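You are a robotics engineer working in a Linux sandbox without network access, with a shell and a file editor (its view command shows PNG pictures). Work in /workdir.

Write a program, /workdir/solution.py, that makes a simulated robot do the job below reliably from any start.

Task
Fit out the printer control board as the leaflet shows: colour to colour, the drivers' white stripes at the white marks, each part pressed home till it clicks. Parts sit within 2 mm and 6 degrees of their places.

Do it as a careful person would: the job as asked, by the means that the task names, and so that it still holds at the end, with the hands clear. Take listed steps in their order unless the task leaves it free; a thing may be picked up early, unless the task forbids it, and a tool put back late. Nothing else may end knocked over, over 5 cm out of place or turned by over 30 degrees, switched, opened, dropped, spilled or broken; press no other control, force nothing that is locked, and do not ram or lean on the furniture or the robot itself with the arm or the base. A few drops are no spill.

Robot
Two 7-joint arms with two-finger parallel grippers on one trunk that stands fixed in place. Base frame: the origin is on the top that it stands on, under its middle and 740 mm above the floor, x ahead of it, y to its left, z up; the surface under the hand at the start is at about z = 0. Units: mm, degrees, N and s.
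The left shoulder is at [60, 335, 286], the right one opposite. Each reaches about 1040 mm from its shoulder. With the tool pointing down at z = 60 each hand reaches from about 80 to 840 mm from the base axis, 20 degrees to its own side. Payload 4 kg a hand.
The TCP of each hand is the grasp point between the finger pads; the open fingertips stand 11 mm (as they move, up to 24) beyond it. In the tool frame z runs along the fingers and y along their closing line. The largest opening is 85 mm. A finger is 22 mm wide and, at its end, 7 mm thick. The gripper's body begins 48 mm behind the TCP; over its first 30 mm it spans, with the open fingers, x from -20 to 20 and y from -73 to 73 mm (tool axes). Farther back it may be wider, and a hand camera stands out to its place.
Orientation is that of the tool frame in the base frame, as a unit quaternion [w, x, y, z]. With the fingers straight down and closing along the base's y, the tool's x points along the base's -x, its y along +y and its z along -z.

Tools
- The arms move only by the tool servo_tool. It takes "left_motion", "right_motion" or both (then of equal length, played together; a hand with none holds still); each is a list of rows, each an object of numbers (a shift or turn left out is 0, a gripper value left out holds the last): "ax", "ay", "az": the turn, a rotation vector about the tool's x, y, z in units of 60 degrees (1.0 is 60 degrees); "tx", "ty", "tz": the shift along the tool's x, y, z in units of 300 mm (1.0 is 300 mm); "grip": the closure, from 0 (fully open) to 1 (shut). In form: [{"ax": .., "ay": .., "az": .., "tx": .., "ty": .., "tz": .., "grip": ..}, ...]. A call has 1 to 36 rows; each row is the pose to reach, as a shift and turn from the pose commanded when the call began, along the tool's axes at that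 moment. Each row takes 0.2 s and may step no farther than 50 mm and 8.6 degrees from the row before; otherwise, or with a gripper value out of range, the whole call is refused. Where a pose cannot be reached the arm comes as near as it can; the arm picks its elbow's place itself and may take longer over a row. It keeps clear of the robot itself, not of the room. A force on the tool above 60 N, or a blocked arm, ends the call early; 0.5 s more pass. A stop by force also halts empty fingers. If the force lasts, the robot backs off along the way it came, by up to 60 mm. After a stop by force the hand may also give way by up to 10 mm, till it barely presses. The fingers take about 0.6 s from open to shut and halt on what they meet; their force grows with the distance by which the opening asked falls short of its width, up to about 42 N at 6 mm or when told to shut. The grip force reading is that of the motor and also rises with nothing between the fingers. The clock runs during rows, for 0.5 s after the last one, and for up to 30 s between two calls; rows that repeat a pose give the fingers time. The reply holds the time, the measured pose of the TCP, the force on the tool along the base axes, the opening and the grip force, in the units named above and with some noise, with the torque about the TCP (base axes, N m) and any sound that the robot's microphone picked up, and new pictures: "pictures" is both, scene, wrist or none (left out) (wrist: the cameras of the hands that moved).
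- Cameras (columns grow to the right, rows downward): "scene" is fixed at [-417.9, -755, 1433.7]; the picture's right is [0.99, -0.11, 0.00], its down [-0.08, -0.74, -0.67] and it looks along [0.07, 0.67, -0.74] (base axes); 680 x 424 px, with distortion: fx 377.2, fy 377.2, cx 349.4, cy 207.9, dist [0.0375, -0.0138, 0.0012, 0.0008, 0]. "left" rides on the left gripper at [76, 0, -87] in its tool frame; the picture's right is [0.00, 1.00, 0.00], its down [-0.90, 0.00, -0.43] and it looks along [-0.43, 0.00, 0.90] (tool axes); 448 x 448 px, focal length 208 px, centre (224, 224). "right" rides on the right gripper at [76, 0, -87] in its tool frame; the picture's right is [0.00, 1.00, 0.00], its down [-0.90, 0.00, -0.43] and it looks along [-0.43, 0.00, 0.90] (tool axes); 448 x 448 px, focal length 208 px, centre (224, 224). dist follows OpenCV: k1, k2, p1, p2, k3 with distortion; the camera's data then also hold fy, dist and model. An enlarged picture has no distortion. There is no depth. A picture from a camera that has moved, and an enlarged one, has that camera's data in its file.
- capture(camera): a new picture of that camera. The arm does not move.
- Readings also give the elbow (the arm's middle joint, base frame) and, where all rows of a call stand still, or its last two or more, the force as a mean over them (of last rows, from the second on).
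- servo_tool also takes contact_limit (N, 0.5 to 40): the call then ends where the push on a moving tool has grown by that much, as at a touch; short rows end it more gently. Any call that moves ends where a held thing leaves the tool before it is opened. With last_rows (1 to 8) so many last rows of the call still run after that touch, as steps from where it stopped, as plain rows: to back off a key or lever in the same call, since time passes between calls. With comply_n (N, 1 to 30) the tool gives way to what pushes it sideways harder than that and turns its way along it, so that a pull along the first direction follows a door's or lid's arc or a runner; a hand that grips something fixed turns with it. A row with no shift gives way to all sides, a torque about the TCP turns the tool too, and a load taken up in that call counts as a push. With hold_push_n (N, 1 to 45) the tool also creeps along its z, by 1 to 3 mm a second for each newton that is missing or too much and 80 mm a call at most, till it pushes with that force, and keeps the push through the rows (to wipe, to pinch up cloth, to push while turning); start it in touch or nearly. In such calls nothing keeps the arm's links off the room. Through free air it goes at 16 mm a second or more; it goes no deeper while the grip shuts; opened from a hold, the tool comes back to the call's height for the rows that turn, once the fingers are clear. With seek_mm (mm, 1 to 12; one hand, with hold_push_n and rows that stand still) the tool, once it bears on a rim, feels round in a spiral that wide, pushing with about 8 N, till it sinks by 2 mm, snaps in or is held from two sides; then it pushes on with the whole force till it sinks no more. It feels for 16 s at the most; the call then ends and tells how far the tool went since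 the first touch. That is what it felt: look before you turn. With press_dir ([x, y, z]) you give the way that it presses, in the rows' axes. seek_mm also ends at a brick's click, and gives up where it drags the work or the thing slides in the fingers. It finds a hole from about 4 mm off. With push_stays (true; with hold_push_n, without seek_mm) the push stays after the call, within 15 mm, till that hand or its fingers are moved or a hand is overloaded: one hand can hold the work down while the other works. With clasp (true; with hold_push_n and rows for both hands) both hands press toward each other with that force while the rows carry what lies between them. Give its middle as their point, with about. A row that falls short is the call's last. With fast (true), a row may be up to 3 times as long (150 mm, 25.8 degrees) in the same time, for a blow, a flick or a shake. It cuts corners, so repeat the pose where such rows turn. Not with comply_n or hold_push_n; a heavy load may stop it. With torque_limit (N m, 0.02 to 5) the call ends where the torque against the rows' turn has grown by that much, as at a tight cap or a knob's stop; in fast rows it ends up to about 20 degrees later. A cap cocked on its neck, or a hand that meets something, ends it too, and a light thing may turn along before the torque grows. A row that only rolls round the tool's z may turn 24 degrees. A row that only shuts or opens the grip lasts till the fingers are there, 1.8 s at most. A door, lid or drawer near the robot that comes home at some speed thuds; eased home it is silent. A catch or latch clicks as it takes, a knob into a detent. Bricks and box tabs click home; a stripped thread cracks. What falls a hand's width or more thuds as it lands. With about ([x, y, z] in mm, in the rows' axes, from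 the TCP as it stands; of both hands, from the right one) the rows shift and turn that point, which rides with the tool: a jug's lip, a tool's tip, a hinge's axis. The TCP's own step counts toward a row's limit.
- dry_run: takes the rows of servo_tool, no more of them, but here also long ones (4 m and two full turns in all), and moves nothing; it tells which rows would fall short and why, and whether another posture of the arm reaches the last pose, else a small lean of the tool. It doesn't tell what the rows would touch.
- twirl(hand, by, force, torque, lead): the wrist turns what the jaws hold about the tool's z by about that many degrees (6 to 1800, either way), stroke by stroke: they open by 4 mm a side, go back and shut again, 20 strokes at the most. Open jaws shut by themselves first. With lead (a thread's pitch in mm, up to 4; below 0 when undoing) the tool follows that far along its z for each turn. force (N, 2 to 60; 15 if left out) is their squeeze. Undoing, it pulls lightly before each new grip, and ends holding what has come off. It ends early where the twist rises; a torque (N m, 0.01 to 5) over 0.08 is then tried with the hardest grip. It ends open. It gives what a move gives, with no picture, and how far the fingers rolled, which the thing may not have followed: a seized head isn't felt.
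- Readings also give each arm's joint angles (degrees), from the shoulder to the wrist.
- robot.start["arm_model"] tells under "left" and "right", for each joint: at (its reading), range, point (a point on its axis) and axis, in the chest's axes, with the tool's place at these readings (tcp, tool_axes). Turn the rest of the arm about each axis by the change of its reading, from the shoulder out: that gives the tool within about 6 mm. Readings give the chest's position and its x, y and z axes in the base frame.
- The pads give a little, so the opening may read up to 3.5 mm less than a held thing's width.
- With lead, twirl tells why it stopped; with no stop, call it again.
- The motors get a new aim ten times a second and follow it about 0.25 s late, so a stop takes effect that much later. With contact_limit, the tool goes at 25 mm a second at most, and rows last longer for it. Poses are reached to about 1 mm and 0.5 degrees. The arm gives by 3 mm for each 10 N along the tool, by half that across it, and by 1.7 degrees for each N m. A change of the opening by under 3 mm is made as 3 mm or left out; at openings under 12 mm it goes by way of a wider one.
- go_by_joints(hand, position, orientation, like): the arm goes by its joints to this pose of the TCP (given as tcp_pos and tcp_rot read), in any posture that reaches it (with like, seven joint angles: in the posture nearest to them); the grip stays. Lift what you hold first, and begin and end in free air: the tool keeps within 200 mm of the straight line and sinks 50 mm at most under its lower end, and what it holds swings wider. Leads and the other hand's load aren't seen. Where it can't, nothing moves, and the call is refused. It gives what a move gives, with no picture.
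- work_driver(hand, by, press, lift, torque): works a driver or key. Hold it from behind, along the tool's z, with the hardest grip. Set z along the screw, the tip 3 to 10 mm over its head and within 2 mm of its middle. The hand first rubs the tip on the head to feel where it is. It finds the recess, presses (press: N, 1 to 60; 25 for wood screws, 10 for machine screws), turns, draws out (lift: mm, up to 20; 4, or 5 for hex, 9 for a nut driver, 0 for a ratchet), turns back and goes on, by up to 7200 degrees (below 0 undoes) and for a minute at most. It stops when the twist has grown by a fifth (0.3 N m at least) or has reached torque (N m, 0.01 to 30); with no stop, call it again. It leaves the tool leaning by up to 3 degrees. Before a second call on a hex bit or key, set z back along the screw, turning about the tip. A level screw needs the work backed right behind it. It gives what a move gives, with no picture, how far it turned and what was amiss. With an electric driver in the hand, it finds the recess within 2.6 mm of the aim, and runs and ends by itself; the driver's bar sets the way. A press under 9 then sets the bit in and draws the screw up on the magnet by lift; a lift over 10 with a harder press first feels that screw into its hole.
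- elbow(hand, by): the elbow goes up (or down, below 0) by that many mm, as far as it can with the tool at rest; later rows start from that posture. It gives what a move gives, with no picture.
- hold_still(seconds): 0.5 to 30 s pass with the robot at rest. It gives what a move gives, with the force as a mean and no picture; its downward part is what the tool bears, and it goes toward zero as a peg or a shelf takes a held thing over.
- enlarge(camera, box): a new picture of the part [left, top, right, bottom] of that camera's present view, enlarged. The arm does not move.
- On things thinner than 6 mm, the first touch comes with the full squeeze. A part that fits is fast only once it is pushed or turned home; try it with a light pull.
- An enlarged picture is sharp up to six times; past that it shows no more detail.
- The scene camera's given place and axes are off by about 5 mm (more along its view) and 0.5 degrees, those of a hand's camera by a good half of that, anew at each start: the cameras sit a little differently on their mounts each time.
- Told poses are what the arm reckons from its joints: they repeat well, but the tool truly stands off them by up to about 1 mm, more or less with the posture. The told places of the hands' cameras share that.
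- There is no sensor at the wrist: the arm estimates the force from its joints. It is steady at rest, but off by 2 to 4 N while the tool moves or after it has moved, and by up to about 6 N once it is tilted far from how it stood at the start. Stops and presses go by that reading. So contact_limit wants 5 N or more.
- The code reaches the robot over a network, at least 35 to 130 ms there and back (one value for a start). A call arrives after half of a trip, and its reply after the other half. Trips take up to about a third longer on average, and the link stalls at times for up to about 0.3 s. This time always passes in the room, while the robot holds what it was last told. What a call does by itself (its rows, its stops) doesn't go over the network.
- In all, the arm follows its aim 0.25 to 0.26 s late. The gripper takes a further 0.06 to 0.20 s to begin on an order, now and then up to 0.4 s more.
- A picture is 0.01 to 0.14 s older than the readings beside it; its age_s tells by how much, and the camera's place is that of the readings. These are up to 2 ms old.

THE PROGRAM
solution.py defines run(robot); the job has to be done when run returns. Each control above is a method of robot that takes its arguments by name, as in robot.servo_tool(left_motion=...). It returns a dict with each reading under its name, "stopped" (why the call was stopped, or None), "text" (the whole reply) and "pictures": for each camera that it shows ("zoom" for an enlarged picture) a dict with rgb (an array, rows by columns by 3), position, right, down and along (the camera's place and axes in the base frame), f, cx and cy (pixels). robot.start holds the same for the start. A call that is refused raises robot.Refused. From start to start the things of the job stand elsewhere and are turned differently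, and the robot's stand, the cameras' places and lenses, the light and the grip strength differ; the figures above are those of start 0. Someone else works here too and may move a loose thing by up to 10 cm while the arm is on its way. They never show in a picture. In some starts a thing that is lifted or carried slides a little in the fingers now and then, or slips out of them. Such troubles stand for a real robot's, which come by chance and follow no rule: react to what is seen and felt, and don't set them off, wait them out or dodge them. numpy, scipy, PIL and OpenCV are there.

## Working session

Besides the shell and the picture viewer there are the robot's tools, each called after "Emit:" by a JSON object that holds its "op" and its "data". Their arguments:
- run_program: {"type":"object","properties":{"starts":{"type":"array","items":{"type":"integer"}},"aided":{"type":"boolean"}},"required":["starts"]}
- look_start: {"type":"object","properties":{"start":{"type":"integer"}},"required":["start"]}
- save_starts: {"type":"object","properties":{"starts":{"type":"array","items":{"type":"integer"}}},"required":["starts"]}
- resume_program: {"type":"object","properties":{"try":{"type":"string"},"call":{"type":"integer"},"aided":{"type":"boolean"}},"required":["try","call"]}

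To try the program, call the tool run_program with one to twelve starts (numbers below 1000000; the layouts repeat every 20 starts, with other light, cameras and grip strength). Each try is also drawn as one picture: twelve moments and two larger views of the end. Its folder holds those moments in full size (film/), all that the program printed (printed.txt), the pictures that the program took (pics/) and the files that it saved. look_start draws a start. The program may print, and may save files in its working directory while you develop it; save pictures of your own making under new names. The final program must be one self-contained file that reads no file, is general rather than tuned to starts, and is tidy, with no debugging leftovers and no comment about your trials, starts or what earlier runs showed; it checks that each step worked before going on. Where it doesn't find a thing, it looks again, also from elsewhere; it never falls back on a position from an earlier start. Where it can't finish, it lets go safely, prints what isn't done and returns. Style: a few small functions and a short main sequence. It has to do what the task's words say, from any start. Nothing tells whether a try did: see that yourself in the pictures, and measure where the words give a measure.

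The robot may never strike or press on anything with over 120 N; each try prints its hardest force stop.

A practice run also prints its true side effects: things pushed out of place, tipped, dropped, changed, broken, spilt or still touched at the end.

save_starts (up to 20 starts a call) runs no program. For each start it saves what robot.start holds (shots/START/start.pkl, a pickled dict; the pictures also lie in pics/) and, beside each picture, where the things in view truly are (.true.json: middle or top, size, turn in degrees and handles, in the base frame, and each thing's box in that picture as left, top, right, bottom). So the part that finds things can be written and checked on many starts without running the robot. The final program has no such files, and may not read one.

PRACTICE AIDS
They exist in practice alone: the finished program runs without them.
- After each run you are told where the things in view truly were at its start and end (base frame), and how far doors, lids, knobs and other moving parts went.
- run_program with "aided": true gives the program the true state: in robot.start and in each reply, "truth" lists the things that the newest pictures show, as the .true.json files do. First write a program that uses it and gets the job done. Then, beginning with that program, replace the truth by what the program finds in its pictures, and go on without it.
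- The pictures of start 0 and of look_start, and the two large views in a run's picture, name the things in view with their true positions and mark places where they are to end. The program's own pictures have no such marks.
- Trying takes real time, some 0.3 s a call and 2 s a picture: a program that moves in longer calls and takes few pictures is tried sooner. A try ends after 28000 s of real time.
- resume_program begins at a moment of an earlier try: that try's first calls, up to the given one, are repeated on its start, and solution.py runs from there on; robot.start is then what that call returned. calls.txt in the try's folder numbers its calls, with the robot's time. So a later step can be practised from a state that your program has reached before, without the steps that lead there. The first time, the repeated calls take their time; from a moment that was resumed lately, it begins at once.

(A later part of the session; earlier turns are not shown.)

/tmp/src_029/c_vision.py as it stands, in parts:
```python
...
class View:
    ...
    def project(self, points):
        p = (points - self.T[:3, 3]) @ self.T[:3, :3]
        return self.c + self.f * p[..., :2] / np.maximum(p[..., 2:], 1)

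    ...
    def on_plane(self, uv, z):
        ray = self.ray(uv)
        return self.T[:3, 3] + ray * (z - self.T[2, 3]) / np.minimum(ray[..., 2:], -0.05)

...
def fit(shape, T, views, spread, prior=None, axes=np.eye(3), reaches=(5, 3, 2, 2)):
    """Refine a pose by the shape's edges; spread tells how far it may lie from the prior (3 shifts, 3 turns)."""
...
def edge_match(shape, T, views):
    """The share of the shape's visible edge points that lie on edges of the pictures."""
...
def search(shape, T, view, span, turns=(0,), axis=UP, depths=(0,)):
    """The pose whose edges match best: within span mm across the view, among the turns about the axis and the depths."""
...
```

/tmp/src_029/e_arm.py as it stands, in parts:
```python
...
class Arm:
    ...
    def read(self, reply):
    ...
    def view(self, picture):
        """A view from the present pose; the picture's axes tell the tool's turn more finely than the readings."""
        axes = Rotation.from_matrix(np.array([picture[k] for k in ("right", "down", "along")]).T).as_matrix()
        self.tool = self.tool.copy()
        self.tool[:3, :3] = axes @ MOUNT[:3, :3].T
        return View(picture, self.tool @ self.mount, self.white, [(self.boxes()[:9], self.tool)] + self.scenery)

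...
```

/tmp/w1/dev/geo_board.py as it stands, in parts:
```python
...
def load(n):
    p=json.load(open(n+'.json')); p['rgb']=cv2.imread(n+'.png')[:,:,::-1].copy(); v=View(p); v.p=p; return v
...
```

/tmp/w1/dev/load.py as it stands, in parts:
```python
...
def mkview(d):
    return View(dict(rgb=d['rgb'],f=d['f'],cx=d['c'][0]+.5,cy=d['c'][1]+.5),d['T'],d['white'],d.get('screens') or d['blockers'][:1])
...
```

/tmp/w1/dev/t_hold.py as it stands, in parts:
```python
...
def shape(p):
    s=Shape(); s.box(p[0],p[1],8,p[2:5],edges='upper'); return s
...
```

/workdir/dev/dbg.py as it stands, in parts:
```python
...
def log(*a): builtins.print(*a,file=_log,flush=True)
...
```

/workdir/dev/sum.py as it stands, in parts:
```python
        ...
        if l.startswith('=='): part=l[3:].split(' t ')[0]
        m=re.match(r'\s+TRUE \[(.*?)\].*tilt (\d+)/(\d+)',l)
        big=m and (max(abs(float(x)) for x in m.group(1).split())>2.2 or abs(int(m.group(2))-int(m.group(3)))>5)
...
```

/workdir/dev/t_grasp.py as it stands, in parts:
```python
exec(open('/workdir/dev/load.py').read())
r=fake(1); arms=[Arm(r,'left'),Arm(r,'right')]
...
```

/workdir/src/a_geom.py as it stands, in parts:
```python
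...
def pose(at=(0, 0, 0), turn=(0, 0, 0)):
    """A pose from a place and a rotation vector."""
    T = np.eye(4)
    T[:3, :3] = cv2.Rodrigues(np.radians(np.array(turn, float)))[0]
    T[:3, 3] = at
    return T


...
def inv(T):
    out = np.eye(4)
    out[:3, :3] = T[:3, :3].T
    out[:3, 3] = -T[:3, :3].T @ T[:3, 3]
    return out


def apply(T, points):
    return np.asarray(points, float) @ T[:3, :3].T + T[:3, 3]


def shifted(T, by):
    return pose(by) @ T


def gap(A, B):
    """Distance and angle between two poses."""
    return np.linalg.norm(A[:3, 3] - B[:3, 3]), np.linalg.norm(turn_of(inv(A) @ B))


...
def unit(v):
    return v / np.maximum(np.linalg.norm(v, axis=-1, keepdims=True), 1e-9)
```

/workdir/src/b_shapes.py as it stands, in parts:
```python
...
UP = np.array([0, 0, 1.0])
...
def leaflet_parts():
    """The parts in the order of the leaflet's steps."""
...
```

View /workdir/dev/m.png

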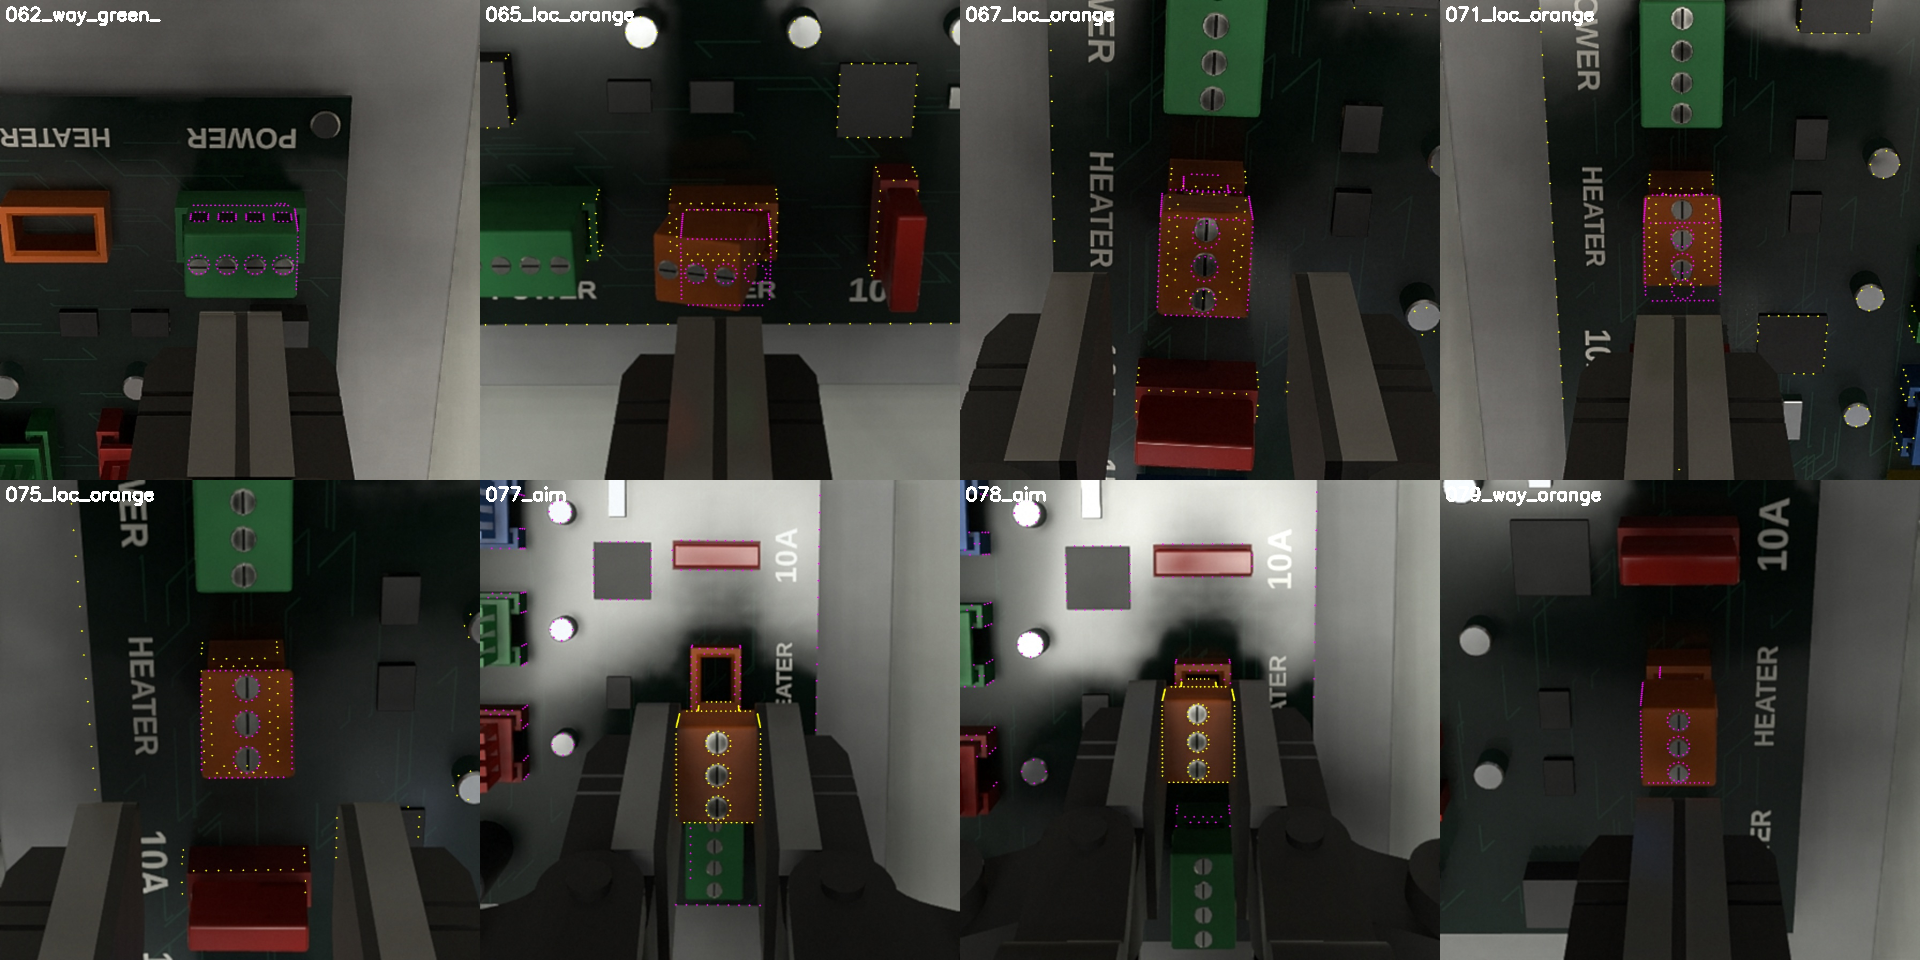

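```bash
cd /workdir && python3 - <<'EOF'
import cv2, numpy as np
d='runs/003_start1/'
ims=[cv2.resize(cv2.imread(d+n+'.png'),(620,620),interpolation=cv2.INTER_CUBIC) for n in ['leaf','leaf0','leaf1','leaf2','leaf3','leaf4']]
cv2.imwrite('dev/m.png',np.vstack([np.hstack(ims[:3]),np.hstack(ims[3:])]))
EOF
```

```text
(no output)
```

View /workdir/dev/m.png

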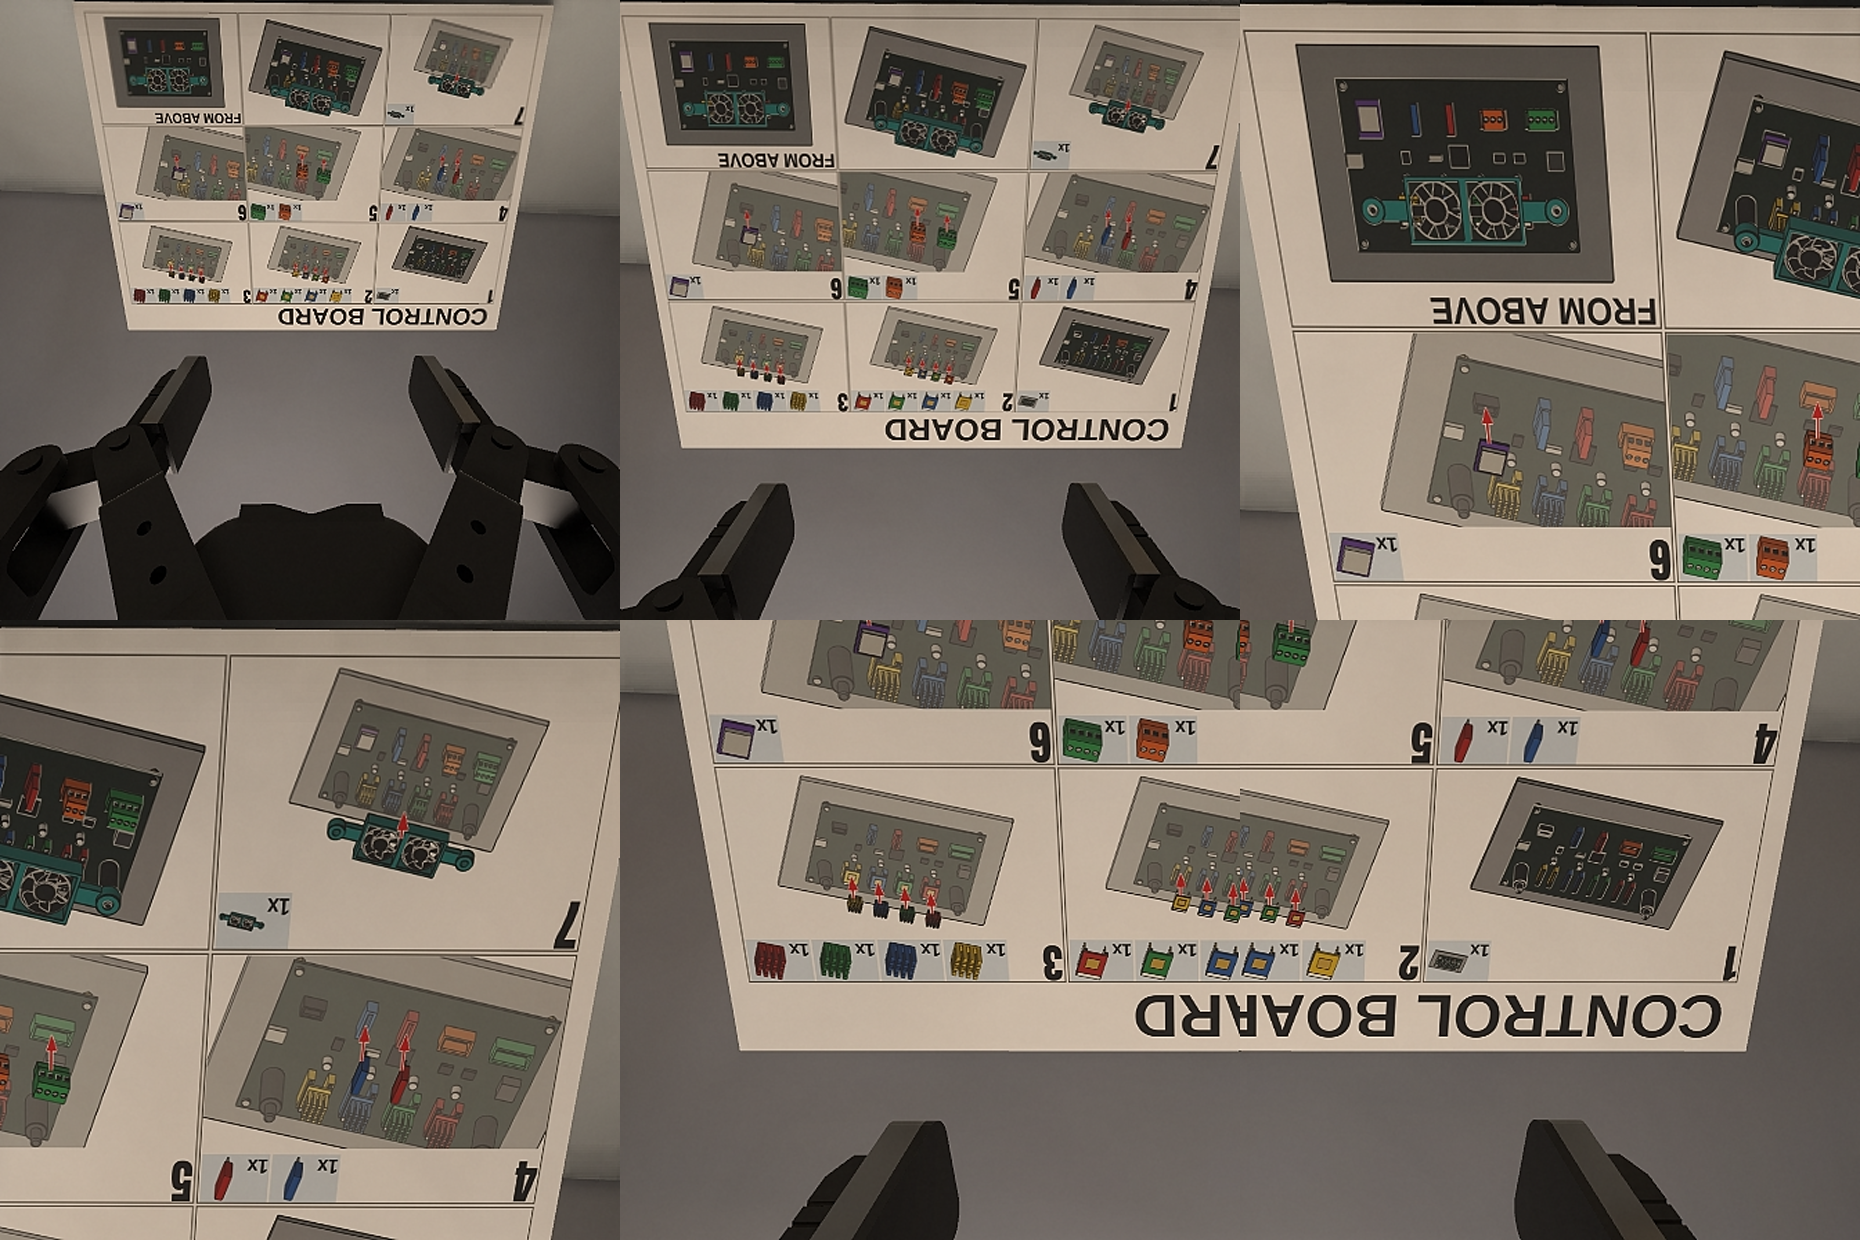

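```bash
cd /workdir && python3 - <<'EOF'
import re,glob,collections
import numpy as np
R=collections.defaultdict(list)
for f in sorted(glob.glob('runs/02[3-8]_start*/log.txt')+glob.glob('runs/030_start*/log.txt')):
    plan=None; L=open(f).read().splitlines()
    for i,l in enumerate(L):
        m=re.match(r' plan (\w+)\s+(final|REST ) cost \S+ axis (\d)',l)
        if m: plan=(m[2],m[3]); continue
        m=re.match(r'  locate \d+_loc_(\S+) .*match (\S+) like (\S+) twin (\S+)',l)
        if m and plan and ('block' in m[1] or 'driver' in m[1]):
            R[('block' if 'block' in m[1] else 'driver',)+plan].append((round(float(m[3])-float(m[4]),2),f[5:18],l[9:12]))
        if m: plan=None
for k,v in sorted(R.items()):
    d=np.array([x[0] for x in v]); print(k,len(d),np.percentile(d,[0,2,10,50,90,100])); print('    ',sorted(v)[:12])
EOF
grep -h "way round.*block" runs/02[3-8]_start*/log.txt runs/030_start*/log.txt | awk '{printf "%.2f\n",$5-$6}' | sort -n | uniq -c
```

```text
('block', 'REST ', '0') 55 [-0.11   0.004  0.054  0.08   0.096  0.14 ]
     [(-0.11, '027_start59/l', '058'), (0.0, '028_start63/l', '071'), (0.05, '027_start43/l', '054'), (0.05, '028_start62/l', '059'), (0.05, '028_start69/l', '059'), (0.05, '030_start83/l', '050'), (0.06, '025_start23/l', '051'), (0.06, '026_start42/l', '081'), (0.06, '028_start63/l', '072'), (0.07, '025_start34/l', '053'), (0.07, '026_start41/l', '045'), (0.07, '026_start55/l', '053')]
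('block', 'REST ', '1') 5 [0. 0. 0. 0. 0. 0.]
     [(0.0, '025_start23/l', '046'), (0.0, '027_start43/l', '049'), (0.0, '028_start61/l', '063'), (0.0, '028_start69/l', '066'), (0.0, '030_start83/l', '045')]
('block', 'final', '0') 110 [0.     0.0036 0.059  0.08   0.11   0.13  ]
     [(0.0, '025_start36/l', '057'), (0.0, '027_start56/l', '053'), (0.0, '030_start1016', '046'), (0.02, '027_start59/l', '051'), (0.03, '026_start38/l', '053'), (0.03, '027_start59/l', '054'), (0.04, '028_start64/l', '058'), (0.05, '025_start31/l', '045'), (0.05, '028_start61/l', '064'), (0.05, '028_start62/l', '061'), (0.05, '028_start67/l', '062'), (0.06, '025_start27/l', '059')]
('block', 'final', '1') 5 [0. 0. 0. 0. 0. 0.]
     [(0.0, '025_start23/l', '047'), (0.0, '027_start43/l', '050'), (0.0, '030_start83/l', '046'), (0.0, '030_start87/l', '067'), (0.0, '030_start87/l', '075')]
('driver', 'REST ', '0') 5 [0.    0.    0.    0.    0.198 0.33 ]
     [(0.0, '028_start63/l', '017'), (0.0, '028_start64/l', '013'), (0.0, '028_start67/l', '016'), (0.0, '028_start69/l', '016'), (0.33, '027_start50/l', '002')]
('driver', 'final', '0') 22 [-0.18   -0.1758  0.125   0.32    0.34    0.44  ]
     [(-0.18, '028_start67/l', '017'), (-0.17, '028_start64/l', '014'), (0.12, '028_start63/l', '018'), (0.17, '028_start64/l', '016'), (0.21, '028_start67/l', '019'), (0.23, '023_start26/l', '021'), (0.25, '027_start50/l', '021'), (0.29, '028_start69/l', '017'), (0.3, '027_start47/l', '014'), (0.31, '030_start87/l', '014'), (0.32, '025_start27/l', '014'), (0.32, '025_start31/l', '008')]
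('driver', 'final', '1') 201 [0.03 0.21 0.22 0.3  0.31 0.39]
     [(0.03, '026_start53/l', '021'), (0.2, '026_start41/l', '020'), (0.21, '023_start12/l', '018'), (0.21, '023_start26/l', '020'), (0.21, '023_start26/l', '022'), (0.21, '026_start42/l', '049'), (0.21, '026_start44/l', '020'), (0.21, '026_start46/l', '021'), (0.21, '028_start67/l', '025'), (0.21, '030_start82/l', '022'), (0.22, '023_start22/l', '020'), (0.22, '023_start29/l', '018')]
      1 -0.11
     13 0.00
      4 0.01
      8 0.02
      6 0.03
      4 0.04
      1 0.05
      1 0.06
      1 0.09
      3 0.10
      6 0.11
     14 0.12
     13 0.13
     18 0.14
     10 0.15
     10 0.16
     11 0.17
      2 0.18
      2 0.19
      1 0.25
```

```bash
cd /workdir && python3 - <<'EOF'
import cv2, numpy as np, glob,re
pats=['025_start36/057_*','027_start56/053_*','030_start1016/046_*','027_start59/051_*','026_start38/053_*','027_start59/058_*','028_start63/071_*','026_start53/021_*']
fs=[glob.glob('runs/'+p+'.jpg')[0] for p in pats]
n=0
for f in sorted(glob.glob('runs/02[6-8]_start*/log.txt')+glob.glob('runs/030_start*/log.txt')):
    for l in open(f):
        m=re.match(r'  way round (\S+block) \w+ (\S+) (\S+)',l)
        if m and abs(float(m[2])-float(m[3]))<0.045 and n<16: fs.append(f[:-7]+m[1]+'.jpg'); n+=1; print(fs[-1],m[2],m[3])
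ims=[]
for f in fs[:24]:
    im=cv2.resize(cv2.imread(f),(320,320),interpolation=cv2.INTER_AREA); cv2.putText(im,f[5:27],(5,15),0,.5,(255,255,255),1); ims.append(im)
while len(ims)%6: ims.append(0*ims[0])
cv2.imwrite('dev/m.png',np.vstack([np.hstack(ims[i:i+6]) for i in range(0,len(ims),6)]))
EOF
```

```text
runs/026_start38/051_way_green_terminal_block.jpg 0.29 0.26
runs/026_start40/047_way_green_terminal_block.jpg 0.14 0.12
runs/026_start55/057_way_orange_terminal_block.jpg 0.46 0.46
runs/027_start43/053_way_green_terminal_block.jpg 0.38 0.38
runs/027_start43/059_way_orange_terminal_block.jpg 0.46 0.42
runs/027_start43/060_way_orange_terminal_block.jpg 0.31 0.29
runs/027_start45/064_way_orange_terminal_block.jpg 0.22 0.22
runs/027_start47/050_way_green_terminal_block.jpg 0.19 0.19
runs/027_start47/055_way_orange_terminal_block.jpg 0.30 0.28
runs/027_start52/048_way_green_terminal_block.jpg 0.20 0.19
runs/027_start56/056_way_green_terminal_block.jpg 0.13 0.13
runs/027_start56/061_way_orange_terminal_block.jpg 0.10 0.09
runs/028_start60/059_way_green_terminal_block.jpg 0.17 0.17
runs/028_start62/064_way_orange_terminal_block.jpg 0.19 0.18
runs/028_start63/083_way_orange_terminal_block.jpg 0.47 0.43
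runs/028_start63/084_way_orange_terminal_block.jpg 0.20 0.18
```

View /workdir/dev/m.png

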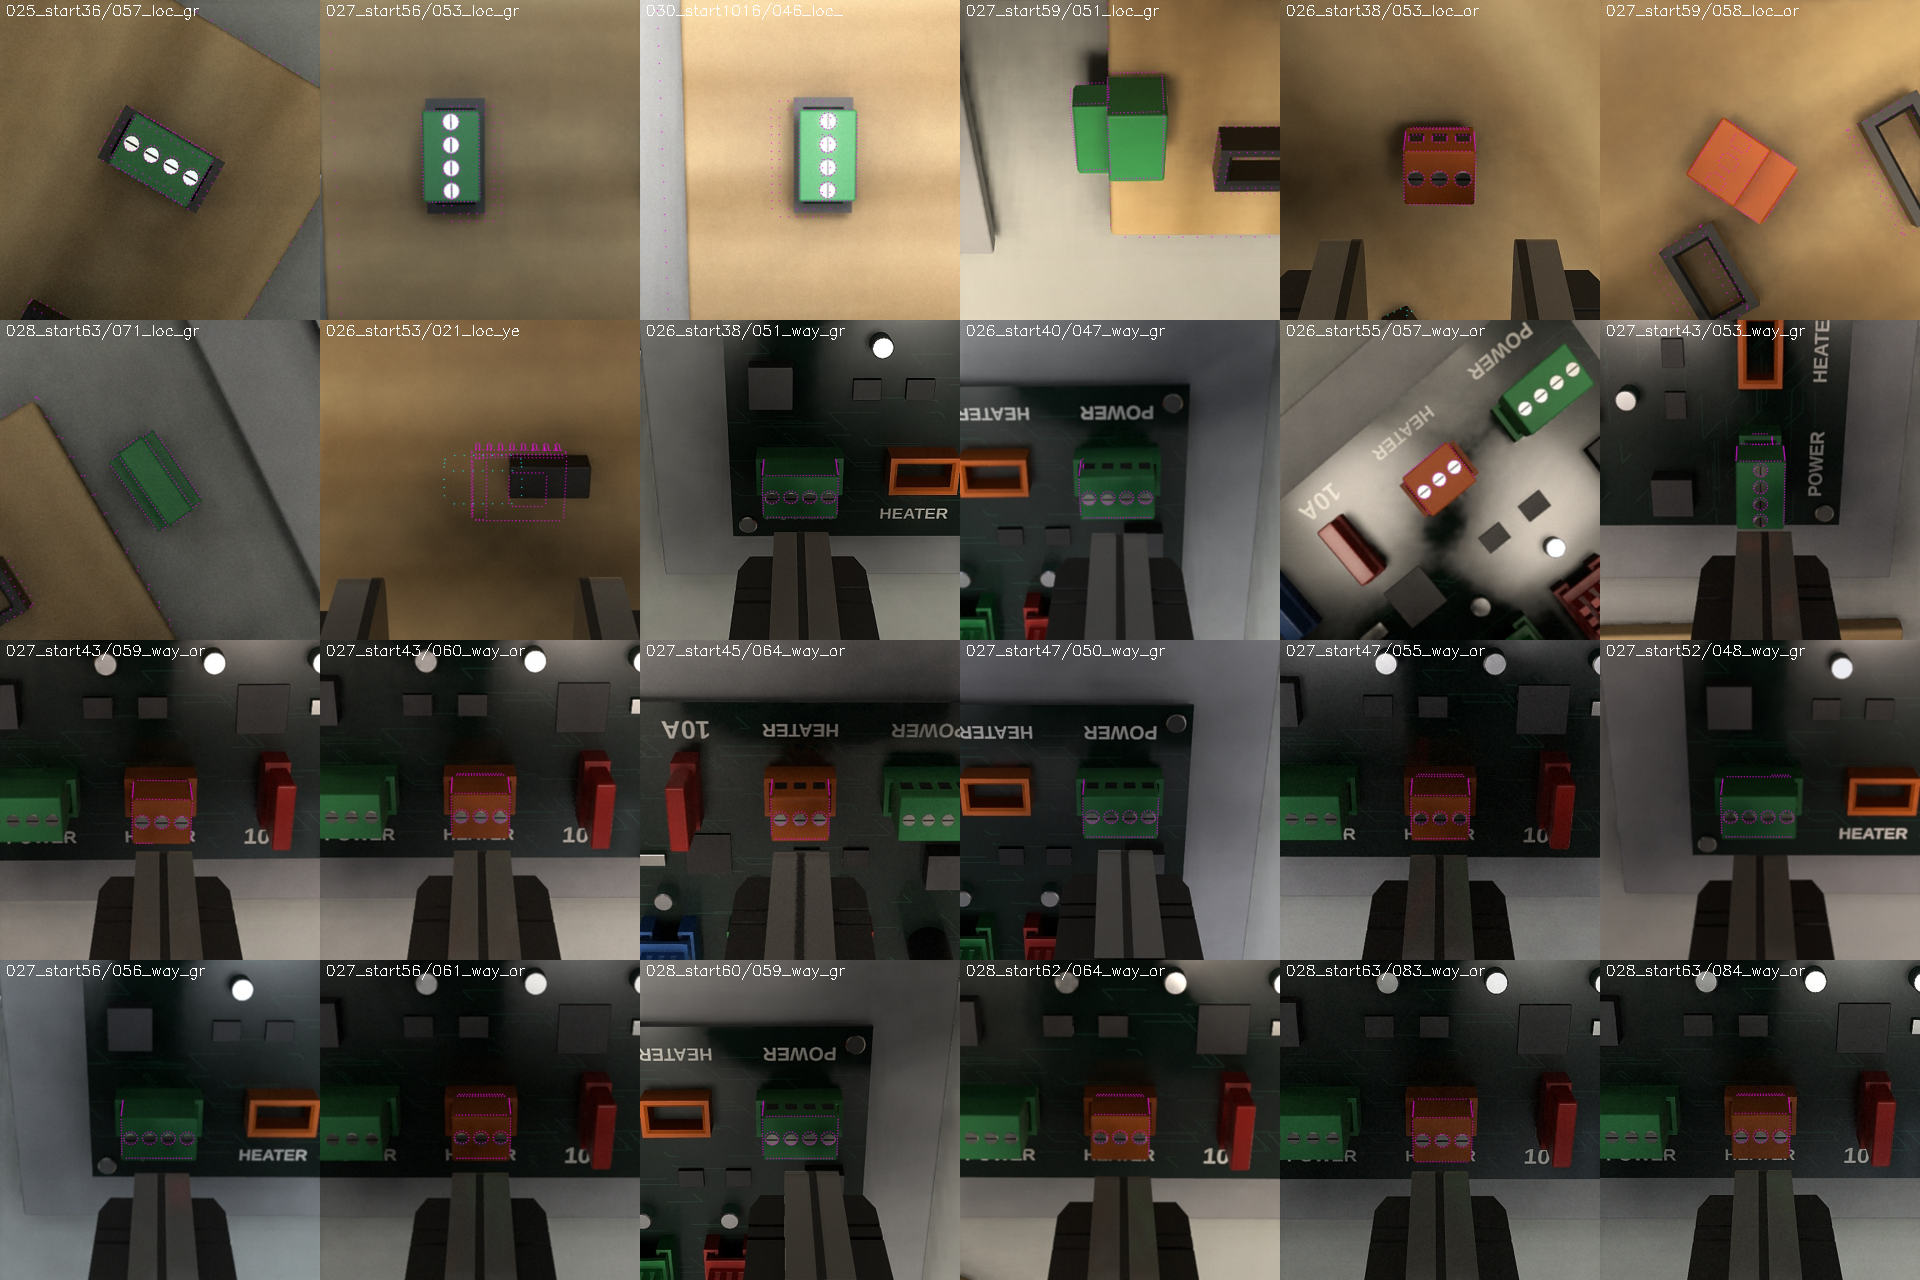

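```bash
cd /workdir && sed -n '/== red heatsink/,/== yellow heatsink/p' runs/030_start87/log.txt | cut -c1-200; grep -B6 -A3 "stopped on its way" runs/030_start83/log.txt | cut -c1-250
```

```text
== red heatsink t 412.9 real 757
 plan right final cost 0.65 axis 1 open+10 touch 0 start [378. -94.  35. -70.   0.  -5.] goal [ 331. -301.   55. -171.    0.   -5.] 3s
  swing left [ -7. 250. 450. 180.] True [ 75.  62.   5.  44.  -5.  75. -81.]
  swing right [ 37. 400. 260. 253.] True [-66.  -8.   5.  87.   1. 100.   0.]
  locate 026_loc_red_heatsink [-0.1  0.3  0.   0.   0.  -0.1] match 0.75 like 0.76 twin 0.76
        TRUE [ 0.6 -0.3  0. ] yaw 110 tilt 0/0
  lower 0.1 [0.4 0.3] 
  picked w 12.8 of 13.0
    STOPPED stopped in row 5 (right hand): the held thing left the tool; the commanded pose is now the measured one t 443.5
PLAY FAILED right [ 331.3  -301.23   96.93 -170.71    0.     -5.      0.  ] [ 366.9  -141.9    96.8   -93.73    0.16   -4.86    0.  ] [ 39.3  27.    6.2 117.3   1.9  38.7  51. ] [1.6 0.  0.1]
SETBACK the right arm was stopped on its way t 443.5
SETBACK the red heatsink slipped out t 443.5
      try red heatsink [369. -94.  22.] 0.75
identify 27 [(array([ 367., -142.,   12.]), [2, 2])] 2s missing []
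    found red heatsink [368.7 -93.4  14. ] up [-0.  0. -1.] yaw 11
 plan right REST  cost 4.32 axis 0 open+10 touch 1 start [ 372. -112.   33.  -79.    0.   45.] goal [321.  43.  34. -60.   0. -45.] 49s
  locate 028_loc_red_heatsink [-0.1  0.1  0.   0.   0.   0.7] match 0.72 like 0.82 twin 0.82
        TRUE [ 0.3 -0.4  0. ] yaw -80 tilt 180/180
  lower -0.4 [-0.3 -0.1] 
    MOVED blue heat sink [342.0, -36.0, 14.0] -27.0 0 -> [346.0, -35.0, 14.0] -27.0 0 t 496.0 497.1
    MOVED yellow heat sink [323.0, -86.0, 14.0] -99.0 0 -> [327.0, -86.0, 14.0] -99.0 0 t 496.0 497.1
    MOVED driver parts board [305.0, -40.0, 7.0] -87.0 0 -> [308.0, -40.0, 8.0] -86.0 0 t 496.0 497.1
  picked w 13.2 of 13.0
  lower -0.1 [0.3 0.5] 
PLAY FAILED right [321.73  43.1   45.1  -59.74  -0.05 -45.18  -0.  ] [321.4   42.3   41.9  -59.67  -0.02 -44.86  -0.  ] [69.7 61.5 -9.7 76.  37.6 83.  24.7] [-0.3 -2.2 -2.9]
 plan right final cost 4.34 axis 0 open+10 touch 0 start [340.  10.  36. 120.   0. -45.] goal [ 326. -281.   52.   99.    0.   45.] 8s
  locate 029_loc_red_heatsink [ 0.6  0.  -0.6  0.   0.4  0. ] match 0.76 like 0.80 twin 0.80
        TRUE [ 0.7 -0.8  0.5] yaw 94 tilt 90/90
  lower -0.1 [-0.4  0.2] 
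  picked w 12.8 of 13.0
  held [ 0.  -0.1  0. ] [ 0.1 -0.1  0. ] match 0.66 w 12.8
        TRUE [ 0.4 -0.2 -0.4] yaw 99 tilt 0/0
  board 030_aim True [-0.3 -1.1 -0.4  0.1] match 0.79
  lower -0.7 [ 0.  -0.2] 
  held [0. 0. 0.] [-0.1  0.   0. ] match 0.67 w 12.8
        TRUE [ 0.5  0.6 -0.3] yaw 99 tilt 0/0
  board 031_aim True [ 0.1  0.1 -0.2  0. ] match 0.84
  push 11 from 0.8 [0. 0. 1.] to 0.4 [ 1.  0. 12.]  w 12.8
  push 28 from 0.5 [ 1.  0. 12.] to -1.9 [-0.  2. 24.]  w 12.8
  board  True [-0.2  0.   0.4  0.1] match 0.80
  locate 032_loc_red_heatsink [-0.1  0.5  0.   0.   0.   2.4] match 0.68 like 0.53 twin 0.53
        TRUE [ 0.1 -0.1  0.3] yaw 102 tilt 0/0
  lower -3.2 [-0.3  0.1] stop
    HEARD snap t 576.9
  push 53 from 1.3 [-2.  0.  2.] to -0.2 [-3.  1. 32.] clicked w 0.0
  board  True [-0.3  0.   0.3  0. ] match 0.80
== green heatsink t 582.2 real 981
 plan right final cost 0.77 axis 1 open+10 touch 0 start [ 264.   37.   36. -121.    0.  -10.] goal [ 306. -304.   56. -171.    0.  -10.] 5s
  locate 033_loc_green_heatsink [-1.3 -2.   0.   0.   0.   0.3] match 0.57 like 0.61 twin 0.61
        TRUE [1.6 1.3 0. ] yaw -30 tilt 0/0
  tray [-1.1  0.   0.1]
  lower -0.4 [0.1 0. ] 
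  picked w 12.8 of 13.0
  held [ 0.  -0.1  0. ] [ 0.  -0.2  0.1] match 0.52 w 12.8
        TRUE [ 1.8 -0.1 -0.3] yaw -80 tilt 0/0
  board 034_aim True [ 0.4  0.1 -0.2  0. ] match 0.77
  lower 0.6 [ 0.3 -0.3] 
  held [0. 0. 0.] [-0.1  0.   0. ] match 0.43 w 12.8
        TRUE [ 1.4  0.7 -0.4] yaw -80 tilt 0/0
  board 035_aim True [-0.1 -0.2 -0.2  0. ] match 0.71
  push 11 from 1.1 [-1. -0.  1.] to 1.1 [-1.  0. 11.]  w 12.8
  push 28 from 1.1 [-1.  0. 11.] to -0.8 [-1.  1. 30.]  w 12.8
  board  True [0.1 0.  0.1 0. ] match 0.77
  locate 036_loc_green_heatsink [-0.3  0.4  0.   0.   0.   0.2] match 0.51 like 0.43 twin 0.43
        TRUE [ 2.6  0.2 -1.8] yaw -80 tilt 0/0
  lower -4.6 [0.6 0.1] stop
  push 53 from 0.0 [-0. -2.  1.] to -0.6 [-2. -3. 54.]  w 0.0
  board  True [-0.2  0.1  0.2  0. ] match 0.84
  locate 037_loc_green_heatsink [-2.8  0.4  0.   0.   0.   0.2] match 0.64 like 0.53 twin 0.53
        TRUE [-0.1  0.  -0.4] yaw -80 tilt 0/0
SETBACK the green heatsink is not in its place t 651.5
 plan right REST  cost 1.08 axis 1 open+10 touch 0 start [ 309. -304.   55.   10.    0.   10.] goal [ 328. -534.   36.  -90.    0.   10.] 46s
  locate 038_loc_green_heatsink [ 0.1  0.2  0.   0.   0.  -0.2] match 0.54 like 0.66 twin 0.66
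        TRUE [ 0.   0.1 -0.4] yaw -80 tilt 0/0
  lower 0.3 [-0.  0.] 
  picked w 12.8 of 13.0
  lower 0.5 [-0.3 -0.5] stop
      try green heatsink [ 328. -530.   14.] 0.80
identify 39 [(array([ 328., -530.,   12.]), [2, 2])] 2s missing []
    found green heatsink [ 328.4 -530.6   14. ] up [ 0. -0.  1.] yaw -0
 plan right final cost 0.98 axis 1 open+10 touch 0 start [ 326. -531.   35.    0.    0.   -5.] goal [ 304. -305.   55. -171.    0.   -5.] 1s
  locate 040_loc_green_heatsink [-0.4 -0.2  0.   0.   0.   0. ] match 0.76 like 0.81 twin 0.81
        TRUE [-1.  -0.2  0. ] yaw 180 tilt 0/0
  lower 0.0 [-0.6  0.1] 
  picked w 12.8 of 13.0
  held [ 0.1 -0.1  1. ] [0.1 0.  0. ] match 0.60 w 12.8
        TRUE [ 0.4  0.6 -1.5] yaw 9 tilt 0/0
  board 041_aim True [ 0.2 -0.2 -0.1  0. ] match 0.78
  lower 0.7 [ 0.  -0.7] 
  held [0. 0. 0.] [0.  0.1 0. ] match 0.40 w 12.8
        TRUE [ 0.7  0.6 -1. ] yaw 10 tilt 0/0
  board 042_aim True [-0.1  0.1  0.1  0. ] match 0.75
  push 11 from 0.3 [0. 1. 1.] to 0.1 [-1. -1. 12.]  w 12.8
    HEARD snap t 763.9
  push 28 from 0.1 [-1. -1. 12.] to -1.0 [-2. -0. 25.] clicked w 12.8
  board  True [ 0.1  0.  -0.2  0. ] match 0.82
== blue heatsink t 770.6 real 1221
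 plan left  final cost 1.03 axis 1 open+10 touch 0 start [ 342.  -35.   35. -117.    0.    0.] goal [ 274. -310.   54. -171.    0.    0.] 3s
  swing right [-70. 250. 450. 180.] True [-15.  19. -26. 139.  19.  25. -18.]
  swing left [-53. 462. 260. 296.] True [  7.  -8.   1.  88.  -0. 100.   1.]
  locate 043_loc_blue_heatsink [ 0.9 -3.3  0.   0.   0.   0.5] match 0.76 like 0.72 twin 0.72
        TRUE [0.3 1.  0. ] yaw -27 tilt 0/0
  lower 0.1 [-0.1  0.3] 
  picked w 12.8 of 13.0
  held [0. 0. 0.] [-0.1 -0.2  0.2] match 0.53 w 12.8
        TRUE [-0.3 -0.2  0.1] yaw -81 tilt 0/0
  board 044_aim True [ 0.8  0.6  0.  -0.2] match 0.70
  lower -0.3 [ 0.5 -0.3] 
  held [0. 0. 0.] [ 0.  -0.2  0. ] match 0.35 w 12.8
        TRUE [-0.1 -0.7 -0.1] yaw -81 tilt 0/0
  board 045_aim True [-0.6  0.5  0.1  0. ] match 0.69
  push 11 from 1.7 [-1.  1.  5.] to 1.6 [-1.  2. 12.]  w 12.8
  push 28 from 1.6 [-1.  2. 12.] to 1.0 [-1.  3. 29.]  w 12.8
PLAY FAILED left [ 274.2  -310.8    67.9  -170.71    0.98    0.73   -0.  ] [ 273.9  -310.6    63.5  -170.71    0.98    0.73   -0.  ] [ 69.2  63.   -7.   46.9   7.2  69.3 -84.2] [ 0.6 -1.4 -0.3]
  board  True [ 0.1 -0.1  0.1  0. ] match 0.77
  locate 046_loc_blue_heatsink [-0.1  0.3  0.   0.   0.   0.3] match 0.55 like 0.50 twin 0.50
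        TRUE [-0.4  1.   0.1] yaw -80 tilt 0/0
  lower -3.2 [ 0.4 -0.1] 
    HEARD snap t 852.1
  push 53 from 1.5 [-1. -0.  3.] to 0.1 [-2.  5. 28.] clicked w 0.0
  board  True [ 0.1  0.1 -0.2  0. ] match 0.80
== yellow heatsink t 857.7 real 1320
  swing left [ -8. 250. 450. 180.] True [64. 55. -9. 60.  8. 66. 19.]
  swing right [-38. 330. 260. 168.] True [-60.  -8.   0.  87.  -0. 100.   1.]
  locate 038_loc_red_fuse [ 0.   0.3 -0.1  0.   0.   0. ] match 0.75 like 0.77 twin 0.68
        TRUE [ 0.2 -0.2  0.5] yaw -128 tilt 90/90
  tray [ 0.2 -0.2  0. ]
PLAY FAILED right [ 228.48 -433.12   83.03   43.28   -0.     60.      0.  ] [ 222.7  -452.     91.5  -143.28   -0.4     0.62    0.  ] [-93.5  45.9 -86.7 144.9  62.5  53.   -4. ] [ 0.8 -1.1 -3.1]
SETBACK the right arm was stopped on its way t 616.4
 plan right final cost 10.27 axis 1 open+4 touch 1 start [ 228. -433.   30.   43.    0.   60.] goal [ 235. -194.   49.  -92.    0.  -30.] 15s
  swing right [-48. 330. 260. 328.] True [-94.  46. -87. 145.  62.  53.  -4.]
  locate 039_loc_red_fuse [ 0.  -0.3  0.7 -0.2  0.   0. ] match 0.79 like 0.74 twin 0.64
```

```bash
cd /workdir && python3 - <<'EOF'
import cv2, numpy as np, glob,re
bad=[];n=0
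for f in sorted(glob.glob('runs/02[3-8]_start*/log.txt')+glob.glob('runs/030_start*/log.txt')):
    L=open(f).read().splitlines(); plan=False
    for i,l in enumerate(L):
        if l.startswith(' plan'): plan=True
        m=re.match(r'  locate (\d+_loc_\S+) (\[.*?\]) match (\S+)',l)
        if m and i+1<len(L) and 'TRUE' in L[i+1] and plan:
            e=np.array(re.search(r'TRUE \[(.*?)\]',L[i+1])[1].split(),float)
            n+=1
            if np.hypot(*e[:2])>1.7 and float(m[3])>.35: bad.append((f[:-7]+m[1],m[2],m[3],e)); print(bad[-1])
        if m: plan=False
print(n)
ims=[]
for b in [b for b in bad if 'heatsink' in b[0]][-8:]:
    im=cv2.imread(b[0]+'.jpg'); h=im.shape[0]; im=cv2.resize(im[h//4:-h//4,h//4:-h//4],(470,470),interpolation=cv2.INTER_AREA); cv2.putText(im,b[0][5:27],(5,15),0,.5,(255,255,255),1); ims.append(im)
while len(ims)%4: ims.append(0*ims[0])
cv2.imwrite('dev/m.png',np.vstack([np.hstack(ims[i:i+4]) for i in range(0,len(ims),4)]))
EOF
cat dev/load.py
```

```text
('runs/023_start26/039_loc_red_fuse', '[ 0.  -1.  -1.3  0.5  0.   0. ]', '0.72', array([-2. , -0.2,  0.5]))
('runs/023_start26/060_loc_purple_radio_module', '[ 3.8 -1.9  0.   0.   0.   0.1]', '0.78', array([-1.6, -0.8,  0.1]))
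('runs/023_start33/037_loc_blue_heatsink', '[-5.9  0.1  0.   0.   0.  -0.3]', '0.38', array([-2.1, -1.9,  1.7]))
('runs/026_start42/088_loc_purple_radio_module', '[0.5 0.6 0.  0.  0.  2. ]', '0.65', array([-0.3, -1.7,  0.1]))
('runs/027_start45/045_loc_red_fuse', '[-0.2  5.7  0.   0.   0.  -0.7]', '0.46', array([158.3, -26.1, -29.7]))
('runs/027_start50/055_loc_blue_fuse', '[0.4 5.5 0.  0.  0.  1.6]', '0.37', array([ -55.8, -283.3,  -23.2]))
('runs/027_start56/049_loc_blue_fuse', '[ 0.   0.8 -3.6  0.   0.   0. ]', '0.82', array([-1.9,  0.2,  0.5]))
('runs/027_start56/057_loc_orange_terminal_block', '[-0.2  0.  -5.   0.   0.   0. ]', '0.59', array([-1. , -1.6,  0.5]))
('runs/027_start56/065_loc_teal_fan_bridge', '[-0.8 -5.3  0.   0.   0.   0.5]', '0.61', array([-1.8, -0.2,  0. ]))
('runs/028_start60/034_loc_green_heatsink', '[-0.1  0.1  0.   0.   0.   0.2]', '0.70', array([ 0.7, -1.6,  0. ]))
('runs/028_start69/016_loc_blue_driver', '[ 0.2  0.2  0.   0.   0.  -0.1]', '0.82', array([-21.2, 158.1,  69. ]))
('runs/030_start87/033_loc_green_heatsink', '[-1.3 -2.   0.   0.   0.   0.3]', '0.57', array([1.6, 1.3, 0. ]))
953
import glob as _g
for _f in sorted(_g.glob('/workdir/src/[a-z]_*.py')): exec(compile(open(_f).read(),_f,'exec'))
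import pickle,json,time,sys,glob
np.set_printoptions(precision=2,suppress=True,linewidth=170)
class Rb: pass
def fake(s):
    r=Rb(); r.start=pickle.load(open(f'/workdir/shots/{s}/start.pkl','rb')); return r
def truth(s): return {t['name']:t for c in ('left','right','scene') for t in json.load(open(f'/workdir/shots/{s}/pics/000_{c}.true.json'))['things']}
def overlay(v,*things,scale=2):
    im=cv2.resize(np.ascontiguousarray(v.rgb[:,:,::-1]),None,fx=scale,fy=scale,interpolation=cv2.INTER_CUBIC)
    for (s,T),c in zip(things,[(255,0,255),(0,255,255),(255,255,0)]*9):
        for u in v.outline(s,T)[1]: cv2.circle(im,tuple(np.round(((u+.5)*scale-.5)*16).astype(int)),16,c,-1,cv2.LINE_AA,4)
    return im
def old(name,X=np.eye(4)):
    p=json.load(open(name+'.json')); p['rgb']=cv2.imread(name+'.png')[:,:,::-1]
    t=np.array(p['tool']); t[:3,:3]=Rotation.from_matrix(np.array([p[k] for k in('right','down','along')]).T).as_matrix()@MOUNT[:3,:3].T
    v=View(p,t@MOUNT@X,np.ones(3),[(hand_boxes(p['width'])[:9],t)]); v.tool=t; return v
def pk(name,white=np.ones(3)):
    d=pickle.load(open(name,'rb')); v=View(dict(rgb=d['rgb'],f=d['f'],cx=d['c'][0]+.5,cy=d['c'][1]+.5),d['T'],d.get('white',white),d.get('screens') or d['blockers'][:1]); v.things=d['things']; v.extra=d.get('extra'); return v
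def mkview(d):
    return View(dict(rgb=d['rgb'],f=d['f'],cx=d['c'][0]+.5,cy=d['c'][1]+.5),d['T'],d['white'],d.get('screens') or d['blockers'][:1])
def load_state(f,s=None):
    d=pickle.load(open(f,'rb')); s=int(f.split('_start')[1].split('/')[0])%20
    b=Bench(fake(s)); b.board=d['board']; b.trays=[(TRAYS[i],T) for i,T in d['trays']]; b.scenery+=d['scenery']
    for p in b.parts: p.T=d['parts'][p.name]
    b.P={p.name:p for p in b.parts}; b.d=d
    if 'stations' in d: b.stations=[[mkview(v) for v in s] for s in d['stations']]
    return b
```

View /workdir/dev/m.png

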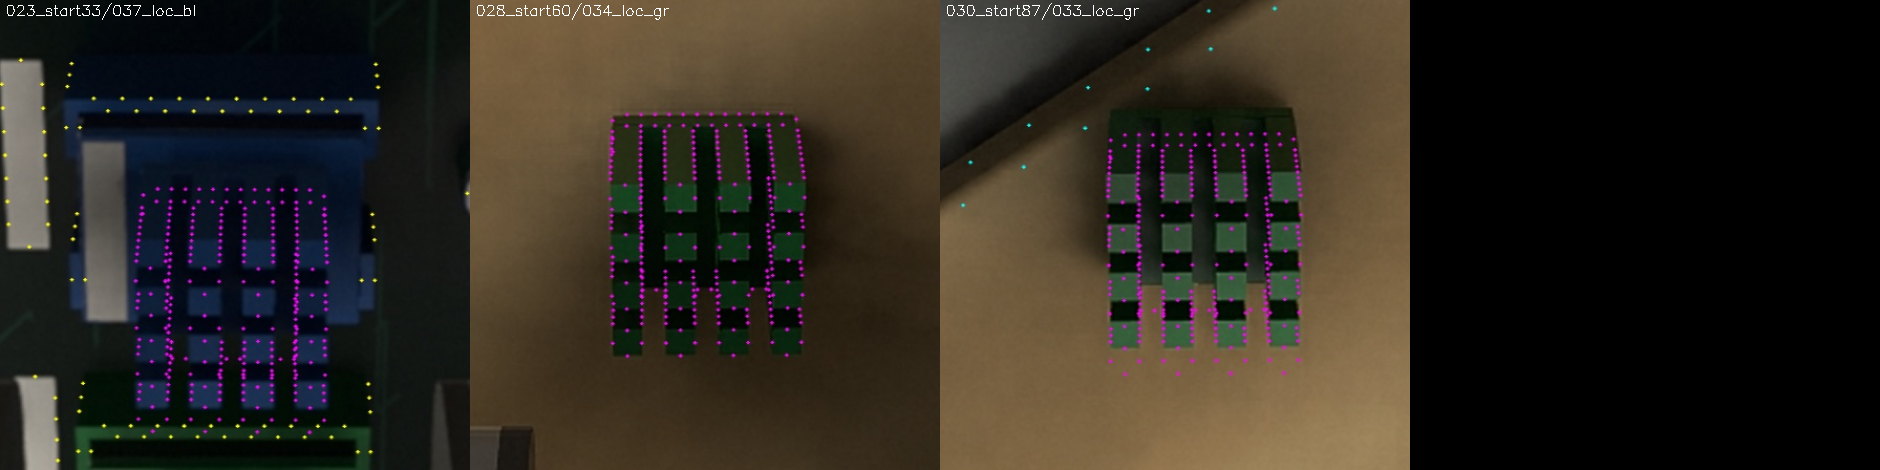

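```bash
cd /workdir && nproc && cat > dev/t_loc.py <<'EOF'
exec(open('/workdir/dev/load.py').read())
import re, multiprocessing as mp
cv2.setNumThreads(1)
P={p.name.replace(' ','_'):p for p in leaflet_parts()}
def loc(part,T,view,span,extra):
    far = search(part.shape, T, view, span, np.arange(-2, 3) * 35 / part.radius)
    far = shifted(far, view.on_plane(view.project(apply(far, part.middle)), apply(T, part.middle)[2]) - apply(far, part.middle))
    ahead = unit(np.cross(view.T[:3,0],UP))
    fits = [fit(part.shape, start, [view], (2, 2, 0.05, 0.05, 0.05, 4)) for start in [T, far]+[shifted(far,s*ahead) for s in extra]]
    fits = [(found, edge_match(part.shape, found, [view])) for found in fits]
    return max(fits, key=lambda found: found[1] - gap(found[0], T)[0] / span / 12)
jobs=[]
for f in sorted(glob.glob('runs/02[3-8]_start*/log.txt')+glob.glob('runs/030_start*/log.txt')):
    L=open(f).read().splitlines(); plan=False
    for i,l in enumerate(L):
        if l.startswith(' plan'): plan=True
        m=re.match(r'  locate (\d+_loc_(\S+)) \[(.*?)\] match (\S+)',l)
        if m and i+1<len(L) and 'TRUE' in L[i+1]:
            e=np.array(re.search(r'TRUE \[(.*?)\]',L[i+1])[1].split(),float)
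            if np.abs(e).max()<12: jobs.append((f[:-7]+m[1],m[2],np.array(m[3].split(),float),e,plan))
        if m: plan=False
def one(j):
    name,pn,off,e,plan=j; p=P[pn]
    d=pickle.load(open(name+'.pkl','rb')); v=mkview(d); v.blockers=d['blockers']
    F=d['things'][0]; T=F@inv(pose(off[:3],off[3:])); true=apply(F,p.middle)+e
    out=[]
    for extra in ((),(-2,2)):
        G,m=loc(p,T,v,8 if plan else 3,extra); out.append((np.hypot(*(apply(G,p.middle)-true)[:2]),m))
    return name,plan,out
with mp.Pool(4) as pool: R=pool.map(one,jobs,8)
for name,plan,o in R:
    if abs(o[0][0]-o[1][0])>.4: print(name,plan,np.round(o,2).tolist())
print(len(R),np.mean([r[2] for r in R],0))
EOF
OMP_NUM_THREADS=1 timeout 560 python3 dev/t_loc.py
```

```text
2
```

```bash
cd /workdir; pgrep -af t_loc; sed -i 's/with mp.Pool(4) as pool: R=pool.map(one,jobs,8)/jobs=[j for j in jobs if "heatsink" in j[0]][::-1][:400]\nwith mp.Pool(2) as pool: R=pool.map(one,jobs,8)/' dev/t_loc.py; time OMP_NUM_THREADS=1 OPENBLAS_NUM_THREADS=1 timeout 540 python3 dev/t_loc.py
```

```text
301 [[0.57 0.7 ]
 [0.57 0.7 ]]
real	2m43.591s
user	4m39.570s
sys	0m13.993s
```

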